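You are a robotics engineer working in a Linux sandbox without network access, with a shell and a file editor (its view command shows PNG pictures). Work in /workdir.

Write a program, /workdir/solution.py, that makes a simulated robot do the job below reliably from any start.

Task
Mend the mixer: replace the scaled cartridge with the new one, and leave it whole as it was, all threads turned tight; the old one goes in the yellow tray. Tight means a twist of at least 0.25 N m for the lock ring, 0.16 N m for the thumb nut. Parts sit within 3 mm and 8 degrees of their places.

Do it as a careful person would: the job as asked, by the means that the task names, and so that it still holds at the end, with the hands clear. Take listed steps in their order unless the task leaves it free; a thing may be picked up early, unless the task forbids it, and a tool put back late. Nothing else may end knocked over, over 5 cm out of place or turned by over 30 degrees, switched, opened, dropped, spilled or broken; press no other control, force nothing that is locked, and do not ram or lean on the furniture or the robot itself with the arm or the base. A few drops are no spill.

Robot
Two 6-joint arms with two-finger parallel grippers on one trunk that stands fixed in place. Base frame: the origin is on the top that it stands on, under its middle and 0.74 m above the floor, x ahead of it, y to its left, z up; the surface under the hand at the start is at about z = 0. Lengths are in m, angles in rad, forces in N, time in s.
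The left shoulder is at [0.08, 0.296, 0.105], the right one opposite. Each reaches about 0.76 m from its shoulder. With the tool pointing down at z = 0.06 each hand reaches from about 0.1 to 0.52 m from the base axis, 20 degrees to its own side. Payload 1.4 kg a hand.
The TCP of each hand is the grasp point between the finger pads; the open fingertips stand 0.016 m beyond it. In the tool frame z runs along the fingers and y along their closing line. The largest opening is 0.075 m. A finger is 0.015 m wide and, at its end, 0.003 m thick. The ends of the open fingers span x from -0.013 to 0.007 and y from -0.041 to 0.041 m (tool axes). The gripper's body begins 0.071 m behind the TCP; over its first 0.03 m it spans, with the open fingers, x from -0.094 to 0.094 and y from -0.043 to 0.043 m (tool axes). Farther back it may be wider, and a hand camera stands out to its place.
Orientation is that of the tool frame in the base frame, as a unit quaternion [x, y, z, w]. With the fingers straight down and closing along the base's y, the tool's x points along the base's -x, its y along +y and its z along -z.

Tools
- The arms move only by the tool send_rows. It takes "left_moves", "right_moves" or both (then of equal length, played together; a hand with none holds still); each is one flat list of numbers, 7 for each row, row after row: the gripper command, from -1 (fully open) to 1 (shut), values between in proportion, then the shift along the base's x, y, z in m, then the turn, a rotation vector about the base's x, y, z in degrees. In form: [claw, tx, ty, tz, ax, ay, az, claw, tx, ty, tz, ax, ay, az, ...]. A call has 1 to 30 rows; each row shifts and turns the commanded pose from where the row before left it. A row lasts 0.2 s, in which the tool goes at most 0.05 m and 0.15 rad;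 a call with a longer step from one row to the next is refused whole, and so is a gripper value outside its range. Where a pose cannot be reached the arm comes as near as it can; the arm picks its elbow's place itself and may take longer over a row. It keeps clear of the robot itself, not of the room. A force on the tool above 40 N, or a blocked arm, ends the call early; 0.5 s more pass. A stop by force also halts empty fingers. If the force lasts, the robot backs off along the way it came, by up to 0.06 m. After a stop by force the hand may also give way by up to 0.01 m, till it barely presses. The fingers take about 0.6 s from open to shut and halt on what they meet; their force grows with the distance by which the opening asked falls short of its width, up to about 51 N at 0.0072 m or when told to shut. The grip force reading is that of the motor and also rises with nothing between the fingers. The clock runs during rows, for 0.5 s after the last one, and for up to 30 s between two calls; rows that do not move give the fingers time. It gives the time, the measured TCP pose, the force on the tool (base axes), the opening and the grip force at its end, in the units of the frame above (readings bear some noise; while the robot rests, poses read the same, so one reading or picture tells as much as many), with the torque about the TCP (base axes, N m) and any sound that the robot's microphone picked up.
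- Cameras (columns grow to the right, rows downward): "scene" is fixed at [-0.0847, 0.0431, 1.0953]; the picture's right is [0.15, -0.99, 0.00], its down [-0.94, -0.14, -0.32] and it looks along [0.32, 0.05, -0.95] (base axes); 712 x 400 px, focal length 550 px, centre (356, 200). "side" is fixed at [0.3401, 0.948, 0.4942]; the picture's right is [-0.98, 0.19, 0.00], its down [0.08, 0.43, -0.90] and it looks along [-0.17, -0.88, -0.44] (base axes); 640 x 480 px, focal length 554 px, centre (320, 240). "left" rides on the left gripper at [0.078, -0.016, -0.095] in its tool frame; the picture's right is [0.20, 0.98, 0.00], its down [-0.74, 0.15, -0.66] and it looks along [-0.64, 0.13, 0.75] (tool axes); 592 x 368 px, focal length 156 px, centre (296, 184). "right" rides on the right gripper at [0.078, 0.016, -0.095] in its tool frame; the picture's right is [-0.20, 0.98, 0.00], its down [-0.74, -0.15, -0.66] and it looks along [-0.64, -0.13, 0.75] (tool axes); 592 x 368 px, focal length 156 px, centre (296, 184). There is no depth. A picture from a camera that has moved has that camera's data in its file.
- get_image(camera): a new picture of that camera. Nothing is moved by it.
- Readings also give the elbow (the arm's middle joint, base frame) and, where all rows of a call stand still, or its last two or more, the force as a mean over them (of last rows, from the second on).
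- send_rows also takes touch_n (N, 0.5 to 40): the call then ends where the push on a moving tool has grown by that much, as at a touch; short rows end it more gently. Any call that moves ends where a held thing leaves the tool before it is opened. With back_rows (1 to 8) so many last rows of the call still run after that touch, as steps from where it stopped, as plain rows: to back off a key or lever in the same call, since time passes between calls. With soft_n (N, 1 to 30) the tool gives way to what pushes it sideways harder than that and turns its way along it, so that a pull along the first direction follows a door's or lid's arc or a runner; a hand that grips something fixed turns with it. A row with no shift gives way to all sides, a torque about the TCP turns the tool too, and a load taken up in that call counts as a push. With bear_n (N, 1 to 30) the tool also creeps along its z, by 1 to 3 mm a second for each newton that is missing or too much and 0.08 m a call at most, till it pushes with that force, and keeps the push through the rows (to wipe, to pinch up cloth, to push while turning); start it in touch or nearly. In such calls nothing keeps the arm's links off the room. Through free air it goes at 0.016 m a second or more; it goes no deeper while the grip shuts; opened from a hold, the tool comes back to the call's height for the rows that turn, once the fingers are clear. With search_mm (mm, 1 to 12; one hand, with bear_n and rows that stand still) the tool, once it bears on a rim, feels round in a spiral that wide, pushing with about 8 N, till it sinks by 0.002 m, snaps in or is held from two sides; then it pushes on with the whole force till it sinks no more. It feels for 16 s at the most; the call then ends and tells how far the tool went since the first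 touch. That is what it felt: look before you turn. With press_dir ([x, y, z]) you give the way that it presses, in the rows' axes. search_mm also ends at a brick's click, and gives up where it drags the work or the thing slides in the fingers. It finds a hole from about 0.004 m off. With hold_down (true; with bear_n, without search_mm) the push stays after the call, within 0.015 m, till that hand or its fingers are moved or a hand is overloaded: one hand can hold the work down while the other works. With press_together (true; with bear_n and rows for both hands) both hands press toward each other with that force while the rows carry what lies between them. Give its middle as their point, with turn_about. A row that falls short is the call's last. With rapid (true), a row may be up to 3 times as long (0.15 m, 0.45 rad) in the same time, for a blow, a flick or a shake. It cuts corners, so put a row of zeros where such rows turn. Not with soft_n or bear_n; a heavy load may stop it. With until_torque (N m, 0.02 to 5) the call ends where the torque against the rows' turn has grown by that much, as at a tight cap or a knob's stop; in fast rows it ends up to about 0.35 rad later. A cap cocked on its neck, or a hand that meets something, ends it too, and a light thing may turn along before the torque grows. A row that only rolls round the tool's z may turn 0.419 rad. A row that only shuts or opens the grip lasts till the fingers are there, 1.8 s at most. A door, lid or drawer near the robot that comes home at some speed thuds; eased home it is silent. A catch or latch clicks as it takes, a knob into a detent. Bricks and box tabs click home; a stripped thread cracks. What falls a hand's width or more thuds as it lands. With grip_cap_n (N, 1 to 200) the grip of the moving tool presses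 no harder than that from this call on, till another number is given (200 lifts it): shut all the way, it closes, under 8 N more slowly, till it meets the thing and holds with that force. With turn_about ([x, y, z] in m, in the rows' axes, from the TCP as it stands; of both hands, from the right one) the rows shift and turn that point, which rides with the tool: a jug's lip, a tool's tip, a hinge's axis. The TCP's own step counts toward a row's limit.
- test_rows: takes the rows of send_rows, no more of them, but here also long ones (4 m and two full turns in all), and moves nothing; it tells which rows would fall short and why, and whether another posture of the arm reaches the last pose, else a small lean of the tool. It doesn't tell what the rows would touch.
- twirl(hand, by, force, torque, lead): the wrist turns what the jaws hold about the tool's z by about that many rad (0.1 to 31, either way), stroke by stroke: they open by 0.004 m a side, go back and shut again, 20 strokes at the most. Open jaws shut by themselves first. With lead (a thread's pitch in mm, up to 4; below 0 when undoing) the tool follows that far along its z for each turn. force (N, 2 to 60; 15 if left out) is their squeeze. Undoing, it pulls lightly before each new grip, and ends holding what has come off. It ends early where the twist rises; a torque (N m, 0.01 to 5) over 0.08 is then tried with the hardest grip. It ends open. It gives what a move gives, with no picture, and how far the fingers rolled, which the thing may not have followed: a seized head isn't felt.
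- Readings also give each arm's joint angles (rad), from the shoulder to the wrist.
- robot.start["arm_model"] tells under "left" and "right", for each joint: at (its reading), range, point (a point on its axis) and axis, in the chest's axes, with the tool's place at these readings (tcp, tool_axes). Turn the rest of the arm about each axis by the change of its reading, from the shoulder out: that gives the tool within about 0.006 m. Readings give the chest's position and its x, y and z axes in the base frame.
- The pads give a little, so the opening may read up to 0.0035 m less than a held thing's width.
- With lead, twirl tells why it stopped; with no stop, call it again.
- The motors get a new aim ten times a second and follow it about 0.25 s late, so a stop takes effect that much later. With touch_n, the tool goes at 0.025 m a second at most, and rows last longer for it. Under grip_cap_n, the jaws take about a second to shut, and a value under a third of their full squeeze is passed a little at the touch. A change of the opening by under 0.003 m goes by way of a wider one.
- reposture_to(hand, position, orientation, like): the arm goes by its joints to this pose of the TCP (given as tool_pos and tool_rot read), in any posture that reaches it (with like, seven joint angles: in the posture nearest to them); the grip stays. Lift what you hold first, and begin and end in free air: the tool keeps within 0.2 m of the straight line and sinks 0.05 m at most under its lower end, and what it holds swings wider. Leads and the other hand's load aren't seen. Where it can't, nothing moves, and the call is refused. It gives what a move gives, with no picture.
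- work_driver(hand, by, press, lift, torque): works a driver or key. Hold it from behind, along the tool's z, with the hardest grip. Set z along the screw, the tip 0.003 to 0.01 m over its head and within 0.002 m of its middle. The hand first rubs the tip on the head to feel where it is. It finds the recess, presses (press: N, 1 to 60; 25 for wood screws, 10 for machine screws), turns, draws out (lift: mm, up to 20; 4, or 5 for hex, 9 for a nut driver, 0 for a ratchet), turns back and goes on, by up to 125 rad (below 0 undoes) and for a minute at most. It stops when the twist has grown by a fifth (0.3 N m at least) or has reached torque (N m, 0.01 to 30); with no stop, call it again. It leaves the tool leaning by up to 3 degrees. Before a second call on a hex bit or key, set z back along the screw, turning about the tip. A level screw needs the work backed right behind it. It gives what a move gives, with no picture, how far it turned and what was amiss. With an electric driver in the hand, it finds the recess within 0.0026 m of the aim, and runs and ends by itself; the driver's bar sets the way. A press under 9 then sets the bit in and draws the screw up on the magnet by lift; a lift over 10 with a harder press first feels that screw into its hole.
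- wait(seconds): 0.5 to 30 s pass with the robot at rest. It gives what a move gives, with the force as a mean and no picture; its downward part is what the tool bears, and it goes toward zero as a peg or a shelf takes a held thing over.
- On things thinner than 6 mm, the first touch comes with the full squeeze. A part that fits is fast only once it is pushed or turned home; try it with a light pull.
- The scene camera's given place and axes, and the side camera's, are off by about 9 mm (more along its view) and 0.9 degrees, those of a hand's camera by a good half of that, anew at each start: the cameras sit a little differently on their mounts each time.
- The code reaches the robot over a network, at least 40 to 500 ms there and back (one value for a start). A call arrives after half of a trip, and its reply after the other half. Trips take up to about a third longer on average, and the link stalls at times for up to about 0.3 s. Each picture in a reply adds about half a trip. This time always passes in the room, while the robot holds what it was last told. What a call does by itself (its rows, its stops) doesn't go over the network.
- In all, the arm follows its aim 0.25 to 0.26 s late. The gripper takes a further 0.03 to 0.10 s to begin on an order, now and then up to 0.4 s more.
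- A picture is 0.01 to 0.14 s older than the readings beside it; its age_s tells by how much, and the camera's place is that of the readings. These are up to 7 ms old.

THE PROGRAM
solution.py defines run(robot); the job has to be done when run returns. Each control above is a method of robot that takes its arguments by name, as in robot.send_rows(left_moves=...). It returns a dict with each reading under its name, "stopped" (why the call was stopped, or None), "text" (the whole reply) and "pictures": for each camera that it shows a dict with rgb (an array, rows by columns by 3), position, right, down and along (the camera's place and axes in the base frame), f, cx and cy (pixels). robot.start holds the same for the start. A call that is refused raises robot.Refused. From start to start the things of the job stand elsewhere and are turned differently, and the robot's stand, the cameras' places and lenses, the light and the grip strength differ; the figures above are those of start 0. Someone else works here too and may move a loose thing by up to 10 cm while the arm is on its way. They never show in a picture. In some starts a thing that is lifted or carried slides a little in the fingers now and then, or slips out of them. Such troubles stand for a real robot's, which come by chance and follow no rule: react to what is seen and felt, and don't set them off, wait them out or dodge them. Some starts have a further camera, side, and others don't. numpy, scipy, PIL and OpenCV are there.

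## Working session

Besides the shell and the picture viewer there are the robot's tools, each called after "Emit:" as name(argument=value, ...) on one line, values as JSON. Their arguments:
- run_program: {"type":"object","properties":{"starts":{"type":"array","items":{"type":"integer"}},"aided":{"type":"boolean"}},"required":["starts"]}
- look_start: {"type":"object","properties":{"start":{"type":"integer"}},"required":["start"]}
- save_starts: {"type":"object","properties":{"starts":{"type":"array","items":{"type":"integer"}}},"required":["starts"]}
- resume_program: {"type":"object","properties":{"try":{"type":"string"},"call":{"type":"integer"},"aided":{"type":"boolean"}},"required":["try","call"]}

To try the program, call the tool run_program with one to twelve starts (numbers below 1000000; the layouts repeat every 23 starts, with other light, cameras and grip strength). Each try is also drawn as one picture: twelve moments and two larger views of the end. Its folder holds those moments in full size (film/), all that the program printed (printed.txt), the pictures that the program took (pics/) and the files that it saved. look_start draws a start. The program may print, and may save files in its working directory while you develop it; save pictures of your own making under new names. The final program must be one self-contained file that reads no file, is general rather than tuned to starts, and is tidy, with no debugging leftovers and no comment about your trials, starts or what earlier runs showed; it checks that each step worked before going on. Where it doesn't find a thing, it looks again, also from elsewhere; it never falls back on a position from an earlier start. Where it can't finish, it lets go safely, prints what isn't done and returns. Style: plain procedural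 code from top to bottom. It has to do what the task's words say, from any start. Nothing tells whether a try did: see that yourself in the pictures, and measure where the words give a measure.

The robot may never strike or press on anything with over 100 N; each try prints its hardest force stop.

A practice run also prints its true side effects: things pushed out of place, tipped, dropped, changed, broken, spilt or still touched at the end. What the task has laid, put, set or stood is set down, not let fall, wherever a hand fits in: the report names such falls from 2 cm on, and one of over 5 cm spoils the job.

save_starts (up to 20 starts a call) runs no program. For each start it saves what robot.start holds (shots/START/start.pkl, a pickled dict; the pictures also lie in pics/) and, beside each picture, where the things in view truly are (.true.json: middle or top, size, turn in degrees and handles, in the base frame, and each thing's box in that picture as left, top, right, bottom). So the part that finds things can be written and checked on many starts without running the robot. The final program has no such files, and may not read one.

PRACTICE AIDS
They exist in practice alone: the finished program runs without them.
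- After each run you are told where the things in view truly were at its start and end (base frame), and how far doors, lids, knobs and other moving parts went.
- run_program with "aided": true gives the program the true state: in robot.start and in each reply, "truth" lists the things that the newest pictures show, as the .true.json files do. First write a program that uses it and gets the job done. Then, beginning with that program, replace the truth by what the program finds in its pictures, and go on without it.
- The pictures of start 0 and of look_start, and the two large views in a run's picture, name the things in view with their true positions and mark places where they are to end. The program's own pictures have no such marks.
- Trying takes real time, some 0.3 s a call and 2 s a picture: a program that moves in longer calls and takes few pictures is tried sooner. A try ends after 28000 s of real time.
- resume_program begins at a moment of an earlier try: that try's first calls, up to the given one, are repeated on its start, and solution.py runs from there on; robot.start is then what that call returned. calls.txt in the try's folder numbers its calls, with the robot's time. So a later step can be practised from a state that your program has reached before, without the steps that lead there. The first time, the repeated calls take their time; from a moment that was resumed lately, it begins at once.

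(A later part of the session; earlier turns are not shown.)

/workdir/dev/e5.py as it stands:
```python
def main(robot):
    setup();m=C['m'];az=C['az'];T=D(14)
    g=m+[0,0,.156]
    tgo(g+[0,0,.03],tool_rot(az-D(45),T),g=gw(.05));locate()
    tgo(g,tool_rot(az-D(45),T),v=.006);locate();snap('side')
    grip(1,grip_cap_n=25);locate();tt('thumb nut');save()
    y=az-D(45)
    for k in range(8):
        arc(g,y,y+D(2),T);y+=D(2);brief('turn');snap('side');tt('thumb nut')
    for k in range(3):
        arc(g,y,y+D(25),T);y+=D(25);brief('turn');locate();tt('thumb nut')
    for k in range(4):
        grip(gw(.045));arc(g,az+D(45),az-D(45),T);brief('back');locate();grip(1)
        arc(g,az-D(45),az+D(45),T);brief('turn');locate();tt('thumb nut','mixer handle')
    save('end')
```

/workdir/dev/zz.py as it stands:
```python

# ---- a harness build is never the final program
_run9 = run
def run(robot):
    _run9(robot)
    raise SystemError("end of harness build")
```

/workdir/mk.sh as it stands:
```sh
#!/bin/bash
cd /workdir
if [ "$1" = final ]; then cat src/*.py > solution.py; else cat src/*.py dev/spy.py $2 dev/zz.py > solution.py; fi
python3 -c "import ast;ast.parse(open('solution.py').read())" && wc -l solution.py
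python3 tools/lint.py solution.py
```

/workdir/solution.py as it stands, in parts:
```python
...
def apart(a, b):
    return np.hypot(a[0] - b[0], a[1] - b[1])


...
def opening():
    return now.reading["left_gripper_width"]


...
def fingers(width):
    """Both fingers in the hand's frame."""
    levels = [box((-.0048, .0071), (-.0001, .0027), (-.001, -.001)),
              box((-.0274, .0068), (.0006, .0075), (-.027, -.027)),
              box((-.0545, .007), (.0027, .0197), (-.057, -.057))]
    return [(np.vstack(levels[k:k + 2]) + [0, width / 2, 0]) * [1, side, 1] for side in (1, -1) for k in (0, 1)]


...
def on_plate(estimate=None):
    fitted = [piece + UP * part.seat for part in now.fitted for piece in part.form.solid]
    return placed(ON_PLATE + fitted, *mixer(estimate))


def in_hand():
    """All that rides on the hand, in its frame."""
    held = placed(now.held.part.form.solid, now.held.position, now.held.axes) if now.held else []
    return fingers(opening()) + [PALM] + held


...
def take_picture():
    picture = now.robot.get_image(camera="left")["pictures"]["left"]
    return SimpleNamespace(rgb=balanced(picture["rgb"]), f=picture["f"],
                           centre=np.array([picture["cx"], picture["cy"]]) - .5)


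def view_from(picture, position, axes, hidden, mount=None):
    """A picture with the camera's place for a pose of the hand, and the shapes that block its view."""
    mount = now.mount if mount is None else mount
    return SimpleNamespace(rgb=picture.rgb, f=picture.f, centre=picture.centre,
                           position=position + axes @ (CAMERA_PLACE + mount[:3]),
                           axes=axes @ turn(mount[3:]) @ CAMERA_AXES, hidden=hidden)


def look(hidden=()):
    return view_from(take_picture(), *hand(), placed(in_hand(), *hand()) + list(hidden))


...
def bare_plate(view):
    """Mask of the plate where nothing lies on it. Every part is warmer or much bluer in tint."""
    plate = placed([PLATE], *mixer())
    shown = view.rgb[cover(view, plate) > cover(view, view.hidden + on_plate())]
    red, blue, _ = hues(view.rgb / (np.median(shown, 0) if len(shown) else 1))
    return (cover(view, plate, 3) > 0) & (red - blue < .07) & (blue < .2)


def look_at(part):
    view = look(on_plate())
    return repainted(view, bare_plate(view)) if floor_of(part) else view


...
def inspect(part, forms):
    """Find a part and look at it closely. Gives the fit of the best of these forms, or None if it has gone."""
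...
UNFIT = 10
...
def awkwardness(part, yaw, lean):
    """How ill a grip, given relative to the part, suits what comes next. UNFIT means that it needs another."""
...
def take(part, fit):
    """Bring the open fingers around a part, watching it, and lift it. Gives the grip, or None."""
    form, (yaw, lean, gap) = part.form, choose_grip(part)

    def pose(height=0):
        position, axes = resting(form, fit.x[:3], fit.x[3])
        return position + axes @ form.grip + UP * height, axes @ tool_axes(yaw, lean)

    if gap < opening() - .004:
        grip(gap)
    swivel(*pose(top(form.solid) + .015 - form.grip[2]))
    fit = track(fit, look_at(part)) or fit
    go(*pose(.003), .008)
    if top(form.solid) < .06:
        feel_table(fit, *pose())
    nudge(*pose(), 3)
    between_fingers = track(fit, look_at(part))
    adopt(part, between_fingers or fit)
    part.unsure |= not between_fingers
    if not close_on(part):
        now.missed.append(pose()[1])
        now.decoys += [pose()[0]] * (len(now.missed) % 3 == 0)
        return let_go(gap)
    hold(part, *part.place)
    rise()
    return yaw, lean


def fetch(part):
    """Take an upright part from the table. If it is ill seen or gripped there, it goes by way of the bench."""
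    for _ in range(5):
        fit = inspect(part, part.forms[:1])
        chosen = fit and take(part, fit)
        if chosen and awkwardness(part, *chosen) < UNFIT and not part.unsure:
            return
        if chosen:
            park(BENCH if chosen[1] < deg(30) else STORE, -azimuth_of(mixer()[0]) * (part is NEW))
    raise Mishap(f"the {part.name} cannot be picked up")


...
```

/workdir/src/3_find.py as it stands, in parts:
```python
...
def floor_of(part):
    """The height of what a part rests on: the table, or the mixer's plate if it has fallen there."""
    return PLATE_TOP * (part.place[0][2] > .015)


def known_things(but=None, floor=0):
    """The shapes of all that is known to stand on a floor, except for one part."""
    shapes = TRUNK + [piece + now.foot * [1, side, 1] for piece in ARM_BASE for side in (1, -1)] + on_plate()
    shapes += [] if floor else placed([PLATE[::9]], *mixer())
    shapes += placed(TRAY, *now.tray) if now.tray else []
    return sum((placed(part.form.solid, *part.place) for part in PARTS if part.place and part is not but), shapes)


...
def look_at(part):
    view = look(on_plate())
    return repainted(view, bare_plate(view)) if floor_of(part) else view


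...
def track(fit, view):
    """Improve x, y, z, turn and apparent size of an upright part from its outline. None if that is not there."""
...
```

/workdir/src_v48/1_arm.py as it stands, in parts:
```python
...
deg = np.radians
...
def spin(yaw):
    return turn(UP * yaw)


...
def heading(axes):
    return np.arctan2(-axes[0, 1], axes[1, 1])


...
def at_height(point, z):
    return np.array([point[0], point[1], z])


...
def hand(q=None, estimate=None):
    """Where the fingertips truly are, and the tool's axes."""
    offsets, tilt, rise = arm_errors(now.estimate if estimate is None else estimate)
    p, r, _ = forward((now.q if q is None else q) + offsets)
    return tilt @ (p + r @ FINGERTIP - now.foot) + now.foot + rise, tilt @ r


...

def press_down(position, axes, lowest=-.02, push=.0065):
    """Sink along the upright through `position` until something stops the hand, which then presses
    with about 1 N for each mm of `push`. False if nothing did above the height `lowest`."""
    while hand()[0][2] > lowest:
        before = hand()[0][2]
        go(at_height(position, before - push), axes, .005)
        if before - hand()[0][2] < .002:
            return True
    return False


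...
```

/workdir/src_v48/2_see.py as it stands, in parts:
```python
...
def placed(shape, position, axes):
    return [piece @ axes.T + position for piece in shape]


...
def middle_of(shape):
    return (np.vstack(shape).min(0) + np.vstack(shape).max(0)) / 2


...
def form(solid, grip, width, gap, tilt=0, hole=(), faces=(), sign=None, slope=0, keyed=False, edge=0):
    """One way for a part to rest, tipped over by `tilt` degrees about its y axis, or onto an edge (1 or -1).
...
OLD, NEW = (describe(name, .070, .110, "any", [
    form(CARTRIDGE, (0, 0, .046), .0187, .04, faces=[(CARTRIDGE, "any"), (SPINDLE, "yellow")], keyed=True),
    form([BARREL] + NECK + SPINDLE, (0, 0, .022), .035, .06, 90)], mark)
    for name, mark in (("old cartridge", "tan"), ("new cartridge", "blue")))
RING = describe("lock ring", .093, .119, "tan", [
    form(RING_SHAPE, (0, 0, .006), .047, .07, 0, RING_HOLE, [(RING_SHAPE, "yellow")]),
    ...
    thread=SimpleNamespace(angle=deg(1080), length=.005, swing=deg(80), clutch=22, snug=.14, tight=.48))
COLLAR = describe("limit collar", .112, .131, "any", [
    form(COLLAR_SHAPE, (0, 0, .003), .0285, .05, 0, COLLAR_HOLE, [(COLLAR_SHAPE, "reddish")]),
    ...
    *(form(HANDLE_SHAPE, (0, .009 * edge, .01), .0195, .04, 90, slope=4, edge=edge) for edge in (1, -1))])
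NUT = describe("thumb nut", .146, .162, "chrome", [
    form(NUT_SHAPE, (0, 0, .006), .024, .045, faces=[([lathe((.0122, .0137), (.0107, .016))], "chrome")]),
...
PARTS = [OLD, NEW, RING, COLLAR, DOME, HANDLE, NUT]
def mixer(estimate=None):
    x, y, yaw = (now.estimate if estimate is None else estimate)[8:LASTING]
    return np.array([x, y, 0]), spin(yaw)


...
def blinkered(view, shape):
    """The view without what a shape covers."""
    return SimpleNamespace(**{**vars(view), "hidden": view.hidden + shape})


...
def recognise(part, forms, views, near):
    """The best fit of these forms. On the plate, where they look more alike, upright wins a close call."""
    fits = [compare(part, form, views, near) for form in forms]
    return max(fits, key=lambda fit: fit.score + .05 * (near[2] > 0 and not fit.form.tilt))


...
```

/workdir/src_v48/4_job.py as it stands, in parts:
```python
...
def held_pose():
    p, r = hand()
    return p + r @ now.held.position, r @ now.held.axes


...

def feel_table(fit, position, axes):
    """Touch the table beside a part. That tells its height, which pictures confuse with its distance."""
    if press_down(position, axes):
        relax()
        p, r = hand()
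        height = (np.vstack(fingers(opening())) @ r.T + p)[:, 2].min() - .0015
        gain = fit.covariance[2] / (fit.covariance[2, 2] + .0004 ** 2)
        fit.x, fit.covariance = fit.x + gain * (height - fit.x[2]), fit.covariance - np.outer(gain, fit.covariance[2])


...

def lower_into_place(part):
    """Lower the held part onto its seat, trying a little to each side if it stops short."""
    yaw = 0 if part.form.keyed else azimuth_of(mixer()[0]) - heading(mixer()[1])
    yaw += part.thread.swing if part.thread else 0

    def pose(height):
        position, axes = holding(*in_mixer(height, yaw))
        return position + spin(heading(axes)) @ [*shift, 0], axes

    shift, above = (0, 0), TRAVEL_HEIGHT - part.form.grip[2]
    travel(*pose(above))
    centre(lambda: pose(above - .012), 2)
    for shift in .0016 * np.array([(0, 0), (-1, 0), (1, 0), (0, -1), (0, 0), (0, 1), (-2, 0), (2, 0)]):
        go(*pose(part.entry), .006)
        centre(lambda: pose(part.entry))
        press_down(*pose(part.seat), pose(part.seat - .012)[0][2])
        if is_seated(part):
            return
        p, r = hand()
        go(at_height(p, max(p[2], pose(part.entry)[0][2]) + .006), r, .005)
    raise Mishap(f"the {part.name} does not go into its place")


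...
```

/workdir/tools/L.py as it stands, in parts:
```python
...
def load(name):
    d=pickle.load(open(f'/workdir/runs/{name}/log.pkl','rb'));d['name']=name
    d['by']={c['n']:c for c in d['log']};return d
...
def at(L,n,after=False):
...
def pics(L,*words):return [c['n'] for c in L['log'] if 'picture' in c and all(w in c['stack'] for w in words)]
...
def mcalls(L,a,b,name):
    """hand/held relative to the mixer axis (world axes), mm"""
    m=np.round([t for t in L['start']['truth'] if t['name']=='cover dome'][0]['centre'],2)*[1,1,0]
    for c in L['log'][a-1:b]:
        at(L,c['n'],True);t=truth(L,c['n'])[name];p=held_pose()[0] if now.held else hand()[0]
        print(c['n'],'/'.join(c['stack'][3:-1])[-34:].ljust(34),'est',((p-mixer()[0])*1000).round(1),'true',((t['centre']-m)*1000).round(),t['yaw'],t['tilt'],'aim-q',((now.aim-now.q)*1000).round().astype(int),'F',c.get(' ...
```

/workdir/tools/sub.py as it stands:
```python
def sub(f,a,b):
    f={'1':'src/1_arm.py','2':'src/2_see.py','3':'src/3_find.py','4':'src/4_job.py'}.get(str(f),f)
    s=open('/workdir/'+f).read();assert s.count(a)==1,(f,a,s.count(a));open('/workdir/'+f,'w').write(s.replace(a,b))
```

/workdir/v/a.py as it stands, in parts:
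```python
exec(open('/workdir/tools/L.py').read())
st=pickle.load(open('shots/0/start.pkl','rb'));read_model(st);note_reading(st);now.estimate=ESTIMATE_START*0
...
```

View /workdir/v/m54.png

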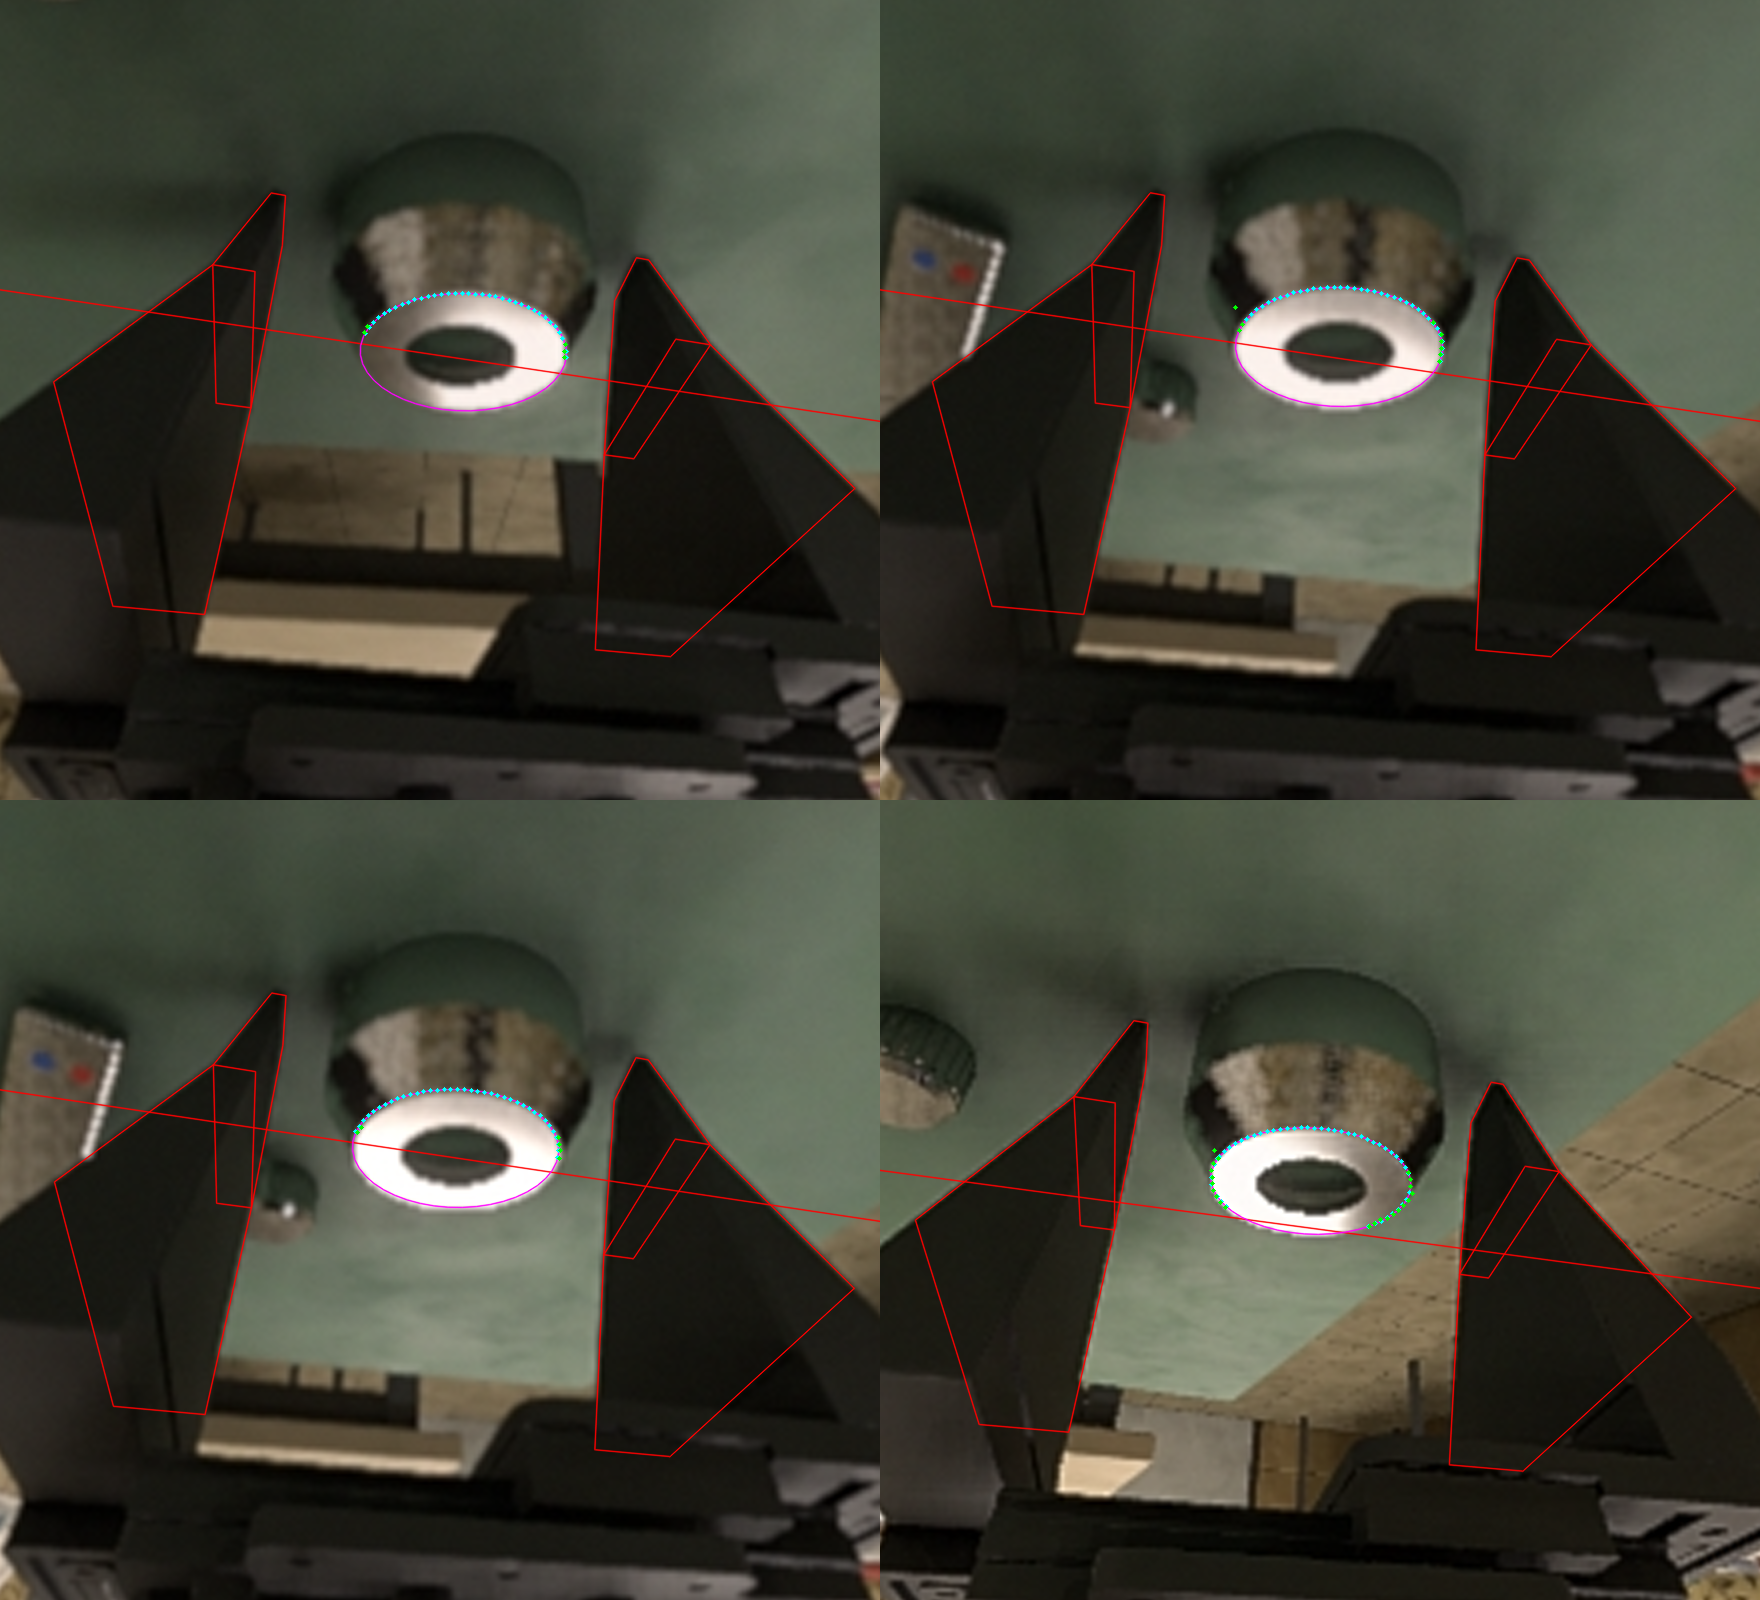

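```bash
cd /workdir; nproc; ls runs/*/log.pkl | cut -c6-8 | sort | uniq -c | tr '\n' ' '; cat > tools/t9.py <<'E'
"""replay inspect+take with and without the palm mask"""
exec(open('/workdir/tools/L.py').read())
NAMES={"handle":"mixer handle"}
CENTRE={"new cartridge":[-.00135,0,.043],"lock ring":[0,0,.008],"limit collar":[0,0,.0045],"cover dome":[0,0,.0165],"handle":[-.032,0,.01],"thumb nut":[0,0,.008]}
L=load(sys.argv[1]);log=L['log']
m=np.round([t for t in L['start']['truth'] if t['name']=='cover dome'][0]['centre'],2)*[1,1,0]
press_down=lambda *a:True
relax=lambda:None
P=pics(L,'fetch','look_at')
for k,n in enumerate(P):
    if not('take' in L['by'][n]['stack'] and 'take' in L['by'][P[k-1]]['stack']) or n+2 not in L['by']:continue
    held=L['by'][n+2]['before'][0]['held']
    if not held or held['part'] not in CENTRE:continue
    part=next(p for p in PARTS if p.name==held['part'])
    ins=[];j=k-2
    while j>=0 and 'inspect' in L['by'][P[j]]['stack'] and len(ins)<3:ins.insert(0,P[j]);j-=1
    views=[]
    for i in ins:at(L,i);views.append(look_at(part))
    near=at_height(middle_of(placed(part.form.solid,*part.place)),floor_of(part))
    fit=recognise(part,part.forms[:1],[blinkered(v,known_things(part,near[2])) for v in views],near)
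    for v in views:fit=track(fit,v) or fit
    at(L,P[k-1])
    if part is NEW:fit.x[3]=heading(part.place[1]);fit.covariance[3,3]=deg(5)**2
    fit=track(fit,look_at(part)) or fit
    f=[c['n'] for c in log[P[k-1]:n] if 'feel_table' in c['stack']]
    if f:at(L,f[-1],True);feel_table(fit,0,0)
    at(L,n);v=look_at(part);a=track(fit,v);r=spin(heading(hand()[1]))
    v.hidden=v.hidden[:4]+v.hidden[5:];b=track(fit,v)
    E=[]
    for c in log[n+1:]:
        if 'press_down' in c['stack'] or not c['before'][0]['held']:break
        if 'picture' in c and 'lower_into_place' in c['stack']:
            at(L,c['n'],True);t={t['name']:t for t in c['truth']}.get(NAMES.get(part.name,part.name))
            if t:p,ax=held_pose();E.append((t['centre']-(p+ax@CENTRE[part.name]-mixer()[0]+m))@spin(heading(hand()[1])))
    s=lambda f:(f.count,round(f.share,2)) if f else (0,0)
    d=((b or fit).x-(a or fit).x)
    print(repr((sys.argv[1],n,part.name,s(a),s(b),(d[:3]@r*1000).round(2).tolist(),round(float(np.degrees(d[3])),1),(np.mean(E,0)*1000).round(2).tolist() if E else None)))
E
ls -d runs/049_* runs/051_* runs/046_* | while read d; do [ -f $d/log.pkl ] && basename $d; done | OMP_NUM_THREADS=1 timeout 550 xargs -P4 -n1 python3 tools/t9.py > /tmp/t9.txt; wc -l /tmp/t9.txt; sort -t, -k3,3 /tmp/t9.txt | cut -c2-140
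```

```text
2
      1 004       1 005       1 006       1 007       1 008       1 009       1 010       1 011       1 012       4 013       1 014       1 015       1 016       1 017       1 018       1 019       1 020       1 021       1 022       1 023       5 024       4 025       1 026       2 029       1 032       2 033       3 035       1 036       3 037       1 038       6 042      10 046      12 049       1 051 98 /tmp/t9.txt
'049_start2092', 1066, 'cover dome', (46, 0.58), (46, 0.58), [0.0, 0.0, 0.0], 0.0, [0.91, 0.21, -0.01])
'049_start2093', 769, 'cover dome', (31, 0.53), (42, 0.6), [0.07, -0.01, 0.04], -0.0, [-0.37, -0.19, 0.11])
'049_start2094', 895, 'cover dome', (26, 0.46), (42, 0.58), [0.07, 0.01, 0.03], 0.0, None)
'049_start2097', 561, 'cover dome', (21, 0.4), (42, 0.58), [0.13, -0.02, 0.09], -0.0, None)
'049_start2097', 651, 'cover dome', (22, 0.41), (42, 0.57), [-0.09, -0.02, -0.02], 0.0, [0.24, 0.0, -0.53])
'049_start2098', 653, 'cover dome', (24, 0.41), (45, 0.59), [0.37, -0.06, 0.02], -0.0, [0.35, -0.46, 2.26])
'049_start2099', 1322, 'cover dome', (38, 0.54), (38, 0.54), [0.0, 0.0, 0.0], 0.0, [0.59, 0.28, -0.34])
'049_start2099', 581, 'cover dome', (43, 0.6), (43, 0.6), [0.0, 0.0, 0.0], 0.0, None)
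'049_start2100', 801, 'cover dome', (46, 0.59), (46, 0.59), [0.0, 0.0, 0.0], 0.0, [-0.36, 0.05, -0.13])
'049_start2102', 602, 'cover dome', (21, 0.4), (45, 0.6), [0.4, -0.11, 0.18], 0.0, [1.45, 0.14, 0.7])
'049_start2103', 838, 'cover dome', (17, 0.36), (43, 0.6), [0.46, 0.11, 0.29], 0.0, [-0.16, -0.11, 0.52])
'051_start3054', 204, 'cover dome', (0, 0), (43, 0.56), [-0.17, -0.08, -0.02], 0.0, None)
'051_start3054', 237, 'cover dome', (8, 0.21), (37, 0.48), [0.21, -0.05, 0.23], -0.0, None)
'051_start3054', 273, 'cover dome', (0, 0), (42, 0.55), [0.83, -1.28, -0.04], 0.0, None)
'051_start3054', 307, 'cover dome', (0, 0), (42, 0.55), [0.28, 0.27, 0.37], 0.0, None)
'051_start3054', 341, 'cover dome', (0, 0), (42, 0.55), [0.72, -0.58, -0.01], -0.0, None)
'051_start3054', 375, 'cover dome', (0, 0), (38, 0.49), [0.76, -0.76, -0.05], 0.0, None)
'051_start3054', 408, 'cover dome', (0, 0), (41, 0.53), [0.39, 0.22, -0.05], -0.0, None)
'049_start2092', 1108, 'handle', (119, 0.68), (119, 0.68), [0.0, 0.0, 0.0], 0.0, [0.93, 0.93, -1.02])
'049_start2093', 813, 'handle', (109, 0.7), (109, 0.7), [0.0, 0.0, 0.0], 0.0, [0.66, 0.55, -1.13])
'049_start2094', 206, 'handle', (119, 0.78), (121, 0.78), [-0.02, -0.02, 0.05], -0.0, None)
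'049_start2094', 243, 'handle', (106, 0.74), (118, 0.76), [-0.14, -0.06, 0.32], -0.0, None)
'049_start2097', 692, 'handle', (101, 0.68), (111, 0.71), [-0.17, -0.01, 0.32], 0.1, [1.17, 0.12, -1.24])
'049_start2098', 699, 'handle', (119, 0.72), (119, 0.72), [0.0, 0.0, 0.0], 0.0, None)
'049_start2098', 799, 'handle', (129, 0.75), (129, 0.75), [0.0, 0.0, 0.0], 0.0, [-0.74, -0.09, 1.49])
'049_start2099', 1362, 'handle', (122, 0.79), (122, 0.79), [0.0, 0.0, 0.0], 0.0, [1.23, 0.78, 0.35])
'049_start2100', 848, 'handle', (125, 0.74), (125, 0.74), [0.0, 0.0, 0.0], 0.0, [2.83, 0.55, -0.81])
'049_start2102', 643, 'handle', (110, 0.72), (122, 0.74), [-0.12, -0.12, 0.24], -0.0, None)
'049_start2103', 501, 'handle', (53, 0.4), (54, 0.35), [0.07, -0.24, 0.09], -0.2, None)
'049_start2103', 538, 'handle', (83, 0.58), (106, 0.67), [-0.35, 0.08, 0.66], 0.1, None)
'049_start2103', 885, 'handle', (93, 0.64), (111, 0.7), [-0.23, -0.03, 0.38], 0.0, [1.37, 0.11, -0.68])
'046_start2092', 471, 'limit collar', (65, 0.97), (65, 0.97), [0.0, 0.0, 0.0], 0.0, None)
'049_start2092', 1012, 'limit collar', (67, 1.0), (67, 1.0), [0.0, 0.0, 0.0], 0.0, [0.67, 0.2, -0.69])
'049_start2092', 453, 'limit collar', (63, 0.93), (63, 0.93), [0.0, 0.0, 0.0], 0.0, None)
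'049_start2092', 770, 'limit collar', (67, 0.99), (67, 0.99), [0.0, 0.0, 0.0], 0.0, None)
'049_start2093', 728, 'limit collar', (58, 0.95), (58, 0.95), [0.0, 0.0, 0.0], 0.0, [-0.59, -0.23, 0.26])
'049_start2094', 373, 'limit collar', (58, 0.95), (58, 0.95), [0.0, 0.0, 0.0], 0.0, None)
'049_start2094', 796, 'limit collar', (61, 1.0), (61, 1.0), [0.0, 0.0, 0.0], 0.0, None)
'049_start2094', 851, 'limit collar', (59, 0.97), (59, 0.97), [0.0, 0.0, 0.0], 0.0, [-0.38, -0.67, 0.62])
'049_start2097', 517, 'limit collar', (59, 0.95), (59, 0.95), [0.0, 0.0, 0.0], 0.0, [-0.34, 0.17, -0.63])
'049_start2098', 539, 'limit collar', (61, 0.94), (61, 0.94), [0.0, 0.0, 0.0], 0.0, None)
'049_start2098', 613, 'limit collar', (63, 0.98), (63, 0.98), [0.0, 0.0, 0.0], 0.0, [-0.28, -0.33, -0.48])
'049_start2099', 542, 'limit collar', (60, 0.98), (60, 0.98), [0.0, 0.0, 0.0], 0.0, [0.97, 0.03, -0.01])
'049_start2100', 670, 'limit collar', (63, 0.97), (63, 0.97), [0.0, 0.0, 0.0], 0.0, None)
'049_start2100', 758, 'limit collar', (65, 0.98), (65, 0.98), [0.0, 0.0, 0.0], 0.0, [0.7, -0.38, -0.46])
'049_start2101', 666, 'limit collar', (62, 0.95), (62, 0.95), [0.0, 0.0, 0.0], 0.0, None)
'049_start2102', 562, 'limit collar', (53, 0.85), (53, 0.85), [0.0, 0.0, 0.0], 0.0, [0.74, 0.42, -0.35])
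'049_start2103', 798, 'limit collar', (61, 1.0), (61, 1.0), [0.0, 0.0, 0.0], 0.0, [0.25, -0.23, -0.62])
'046_start2092', 369, 'lock ring', (71, 0.65), (71, 0.65), [0.0, 0.0, 0.0], 0.0, [-0.08, 0.1, -0.76])
'049_start2092', 354, 'lock ring', (71, 0.65), (71, 0.65), [0.0, 0.0, 0.0], 0.0, [0.96, -0.44, -7.89])
'049_start2092', 897, 'lock ring', (76, 0.69), (76, 0.69), [0.0, 0.0, 0.0], 0.0, [0.3, 0.43, -1.59])
'049_start2093', 394, 'lock ring', (41, 0.41), (41, 0.41), [0.0, 0.0, 0.0], 0.0, None)
'049_start2093', 626, 'lock ring', (42, 0.43), (42, 0.43), [0.0, 0.0, 0.0], 0.0, [-0.82, 0.79, 0.32])
'049_start2094', 609, 'lock ring', (71, 0.72), (71, 0.72), [0.0, 0.0, 0.0], 0.0, None)
'049_start2094', 697, 'lock ring', (73, 0.74), (73, 0.74), [0.0, 0.0, 0.0], 0.0, [-0.4, -0.13, -1.06])
'049_start2097', 417, 'lock ring', (54, 0.53), (54, 0.53), [0.0, 0.0, 0.0], 0.0, [0.72, 0.37, -0.95])
'049_start2098', 313, 'lock ring', (76, 0.72), (76, 0.72), [0.0, 0.0, 0.0], 0.0, None)
'049_start2098', 442, 'lock ring', (78, 0.74), (78, 0.74), [0.0, 0.0, 0.0], 0.0, [-0.19, 0.18, -0.5])
'049_start2099', 342, 'lock ring', (47, 0.48), (47, 0.48), [0.0, 0.0, 0.0], 0.0, None)
'049_start2099', 443, 'lock ring', (49, 0.49), (49, 0.49), [0.0, 0.0, 0.0], 0.0, [-0.09, 0.53, -1.03])
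'049_start2100', 482, 'lock ring', (102, 0.95), (102, 0.95), [0.0, 0.0, 0.0], 0.0, None)
'049_start2100', 558, 'lock ring', (99, 0.93), (99, 0.93), [0.0, 0.0, 0.0], 0.0, [1.2, 0.69, -1.34])
'049_start2101', 815, 'lock ring', (68, 0.64), (68, 0.64), [0.0, 0.0, 0.0], 0.0, None)
'049_start2102', 468, 'lock ring', (69, 0.68), (69, 0.68), [0.0, 0.0, 0.0], 0.0, [-0.41, -0.17, -1.14])
'049_start2103', 619, 'lock ring', (79, 0.79), (79, 0.79), [0.0, 0.0, 0.0], 0.0, None)
'049_start2103', 696, 'lock ring', (83, 0.83), (83, 0.83), [0.0, 0.0, 0.0], 0.0, [0.07, 0.73, -0.37])
'046_start2092', 322, 'new cartridge', (95, 0.48), (95, 0.48), [0.0, 0.0, 0.0], 0.0, [0.41, -0.28, -1.33])
'049_start2092', 312, 'new cartridge', (93, 0.48), (93, 0.48), [0.0, 0.0, 0.0], 0.0, [0.17, 0.29, -1.75])
'049_start2092', 810, 'new cartridge', (129, 0.69), (129, 0.69), [0.01, 0.0, -0.01], -0.0, None)
'049_start2092', 851, 'new cartridge', (112, 0.59), (112, 0.59), [0.0, 0.0, 0.0], 0.0, [0.8, -0.04, -1.56])
'049_start2093', 552, 'new cartridge', (120, 0.79), (120, 0.79), [0.0, 0.0, 0.0], 0.0, None)
'049_start2093', 581, 'new cartridge', (142, 0.81), (142, 0.81), [0.0, 0.0, 0.0], 0.0, [-0.44, 0.1, -2.04])
'049_start2094', 480, 'new cartridge', (129, 0.8), (130, 0.75), [-0.08, 0.01, 0.12], 0.3, None)
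'049_start2094', 566, 'new cartridge', (146, 0.9), (146, 0.84), [-0.03, -0.01, 0.03], 0.0, [-0.5, 0.09, -0.7])
'049_start2095', 446, 'new cartridge', (140, 0.77), (138, 0.76), [0.01, -0.0, -0.03], -0.0, None)
'049_start2097', 317, 'new cartridge', (105, 0.73), (108, 0.74), [-0.04, -0.01, 0.14], 0.4, None)
'049_start2097', 346, 'new cartridge', (138, 0.85), (150, 0.86), [-0.09, 0.01, 0.11], 0.3, [0.47, 0.29, -1.04])
'049_start2098', 365, 'new cartridge', (138, 0.81), (147, 0.8), [-0.33, -0.04, 0.47], 0.8, None)
'049_start2098', 396, 'new cartridge', (124, 0.75), (127, 0.7), [-0.09, -0.04, 0.14], -0.1, [-0.98, 1.79, -0.78])
'049_start2099', 400, 'new cartridge', (142, 0.79), (142, 0.79), [0.0, 0.0, 0.0], 0.0, [-0.48, -0.4, -1.45])
'049_start2100', 438, 'new cartridge', (98, 0.8), (98, 0.8), [0.0, 0.0, 0.0], 0.0, [1.91, -0.23, -1.95])
'049_start2102', 1027, 'new cartridge', (116, 0.74), (129, 0.75), [-0.15, -0.0, 0.29], 0.2, None)
'049_start2102', 428, 'new cartridge', (136, 0.84), (147, 0.83), [-0.24, -0.05, 0.49], -0.6, [-1.21, 0.31, -0.41])
'049_start2103', 573, 'new cartridge', (134, 0.89), (140, 0.85), [-0.14, -0.05, 0.22], 0.2, [0.93, -0.07, -1.98])
'049_start2092', 1149, 'thumb nut', (40, 0.83), (40, 0.83), [0.0, 0.0, 0.0], 0.0, [1.0, 0.47, -0.6])
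'049_start2093', 524, 'thumb nut', (36, 0.82), (36, 0.82), [0.0, 0.0, 0.0], 0.0, None)
'049_start2095', 417, 'thumb nut', (38, 0.79), (38, 0.79), [0.0, 0.0, 0.0], 0.0, None)
'049_start2096', 209, 'thumb nut', (37, 0.84), (37, 0.84), [0.0, 0.0, 0.0], 0.0, None)
'049_start2097', 738, 'thumb nut', (33, 0.75), (33, 0.75), [0.0, 0.0, 0.0], 0.0, [-0.31, 0.11, 0.25])
'049_start2098', 844, 'thumb nut', (35, 0.76), (35, 0.76), [0.0, 0.0, 0.0], 0.0, None)
'049_start2098', 956, 'thumb nut', (33, 0.72), (33, 0.72), [0.0, 0.0, 0.0], 0.0, [-1.41, 0.11, 0.04])
'049_start2099', 1408, 'thumb nut', (31, 0.7), (31, 0.7), [0.0, 0.0, 0.0], 0.0, None)
'049_start2099', 1482, 'thumb nut', (30, 0.68), (30, 0.68), [0.0, 0.0, 0.0], 0.0, [0.24, 0.62, 0.43])
'049_start2100', 408, 'thumb nut', (39, 0.81), (39, 0.81), [0.0, 0.0, 0.0], 0.0, None)
'049_start2100', 894, 'thumb nut', (36, 0.77), (36, 0.77), [0.0, 0.0, 0.0], 0.0, [0.04, 0.2, -0.82])
'049_start2101', 235, 'thumb nut', (39, 0.83), (39, 0.83), [0.0, 0.0, 0.0], 0.0, None)
'049_start2102', 399, 'thumb nut', (34, 0.74), (34, 0.74), [0.0, 0.0, 0.0], 0.0, None)
'049_start2103', 930, 'thumb nut', (35, 0.8), (35, 0.8), [0.0, 0.0, 0.0], 0.0, [-1.26, 0.42, 0.5])
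```

```bash
cd /workdir && python3 - <<'E'
exec(open('tools/sub.py').read())
sub(2,'''def look(hidden=()):
    return view_from(take_picture(), *hand(), placed(in_hand(), *hand()) + list(hidden))
''','''def look(hidden=(), own=None):
    """A new view. `own` is what of the hand can be in the way, if not all of it."""
    return view_from(take_picture(), *hand(), placed(own or in_hand(), *hand()) + list(hidden))
''')
sub(3,'''def look_at(part):
    view = look(on_plate())
''','''def look_at(part, own=None):
    view = look(on_plate(), own)
''')
sub(4,'''    between_fingers = track(fit, look_at(part))
''','''    between_fingers = track(fit, look_at(part, fingers(opening())))
''')
sub(4,'''    for _ in range(5):
        fit = inspect(part, part.forms[:1])
        chosen = fit and take(part, fit)
        if chosen and awkwardness(part, *chosen) < UNFIT and not part.unsure:
''','''    for attempt in range(5):
        fit = inspect(part, part.forms[:1])
        chosen = fit and take(part, fit)
        if chosen and awkwardness(part, *chosen) < UNFIT and (attempt > 2 or not part.unsure):
''')
E
./mk.sh final && awk 'length>120' solution.py; diff final_v48.py solution.py; cp solution.py final_v52.py; rm -rf src_v52; cp -r src src_v52
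cat > /tmp/g.py <<'E'
exec(open('/workdir/tools/L.py').read())
for name in ('049_start2098','049_start2100'):
    L=load(name);P=pics(L,'take','look_at')
    for n in P[1::2]:
        at(L,n)
        for part in PARTS:
            if part.place and floor_of(part) and apart(part.place[0],hand()[0])<.04:
                a,b=(bare_plate(look(on_plate(),o)) for o in (None,fingers(opening())));look_at(part,fingers(opening()))
                print(name,n,part.name,a.sum(),b.sum())
E
python3 /tmp/g.py
```

```text
1652 solution.py
undefined: [] unused: []
560,561c560,562
< def look(hidden=()):
<     return view_from(take_picture(), *hand(), placed(in_hand(), *hand()) + list(hidden))
---
> def look(hidden=(), own=None):
>     """A new view. `own` is what of the hand can be in the way, if not all of it."""
>     return view_from(take_picture(), *hand(), placed(own or in_hand(), *hand()) + list(hidden))
928,929c929,930
< def look_at(part):
<     view = look(on_plate())
---
> def look_at(part, own=None):
>     view = look(on_plate(), own)
1214c1215
<     between_fingers = track(fit, look_at(part))
---
>     between_fingers = track(fit, look_at(part, fingers(opening())))
1228c1229
<     for _ in range(5):
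---
>     for attempt in range(5):
1231c1232
<         if chosen and awkwardness(part, *chosen) < UNFIT and not part.unsure:
---
>         if chosen and awkwardness(part, *chosen) < UNFIT and (attempt > 2 or not part.unsure):
049_start2098 266 lock ring 5702 5702
049_start2098 568 limit collar 7644 7644
049_start2098 884 thumb nut 8672 8672
049_start2098 909 thumb nut 9538 9538
049_start2100 362 thumb nut 16775 16775
049_start2100 512 lock ring 24004 24004
049_start2100 713 limit collar 9026 9026
```

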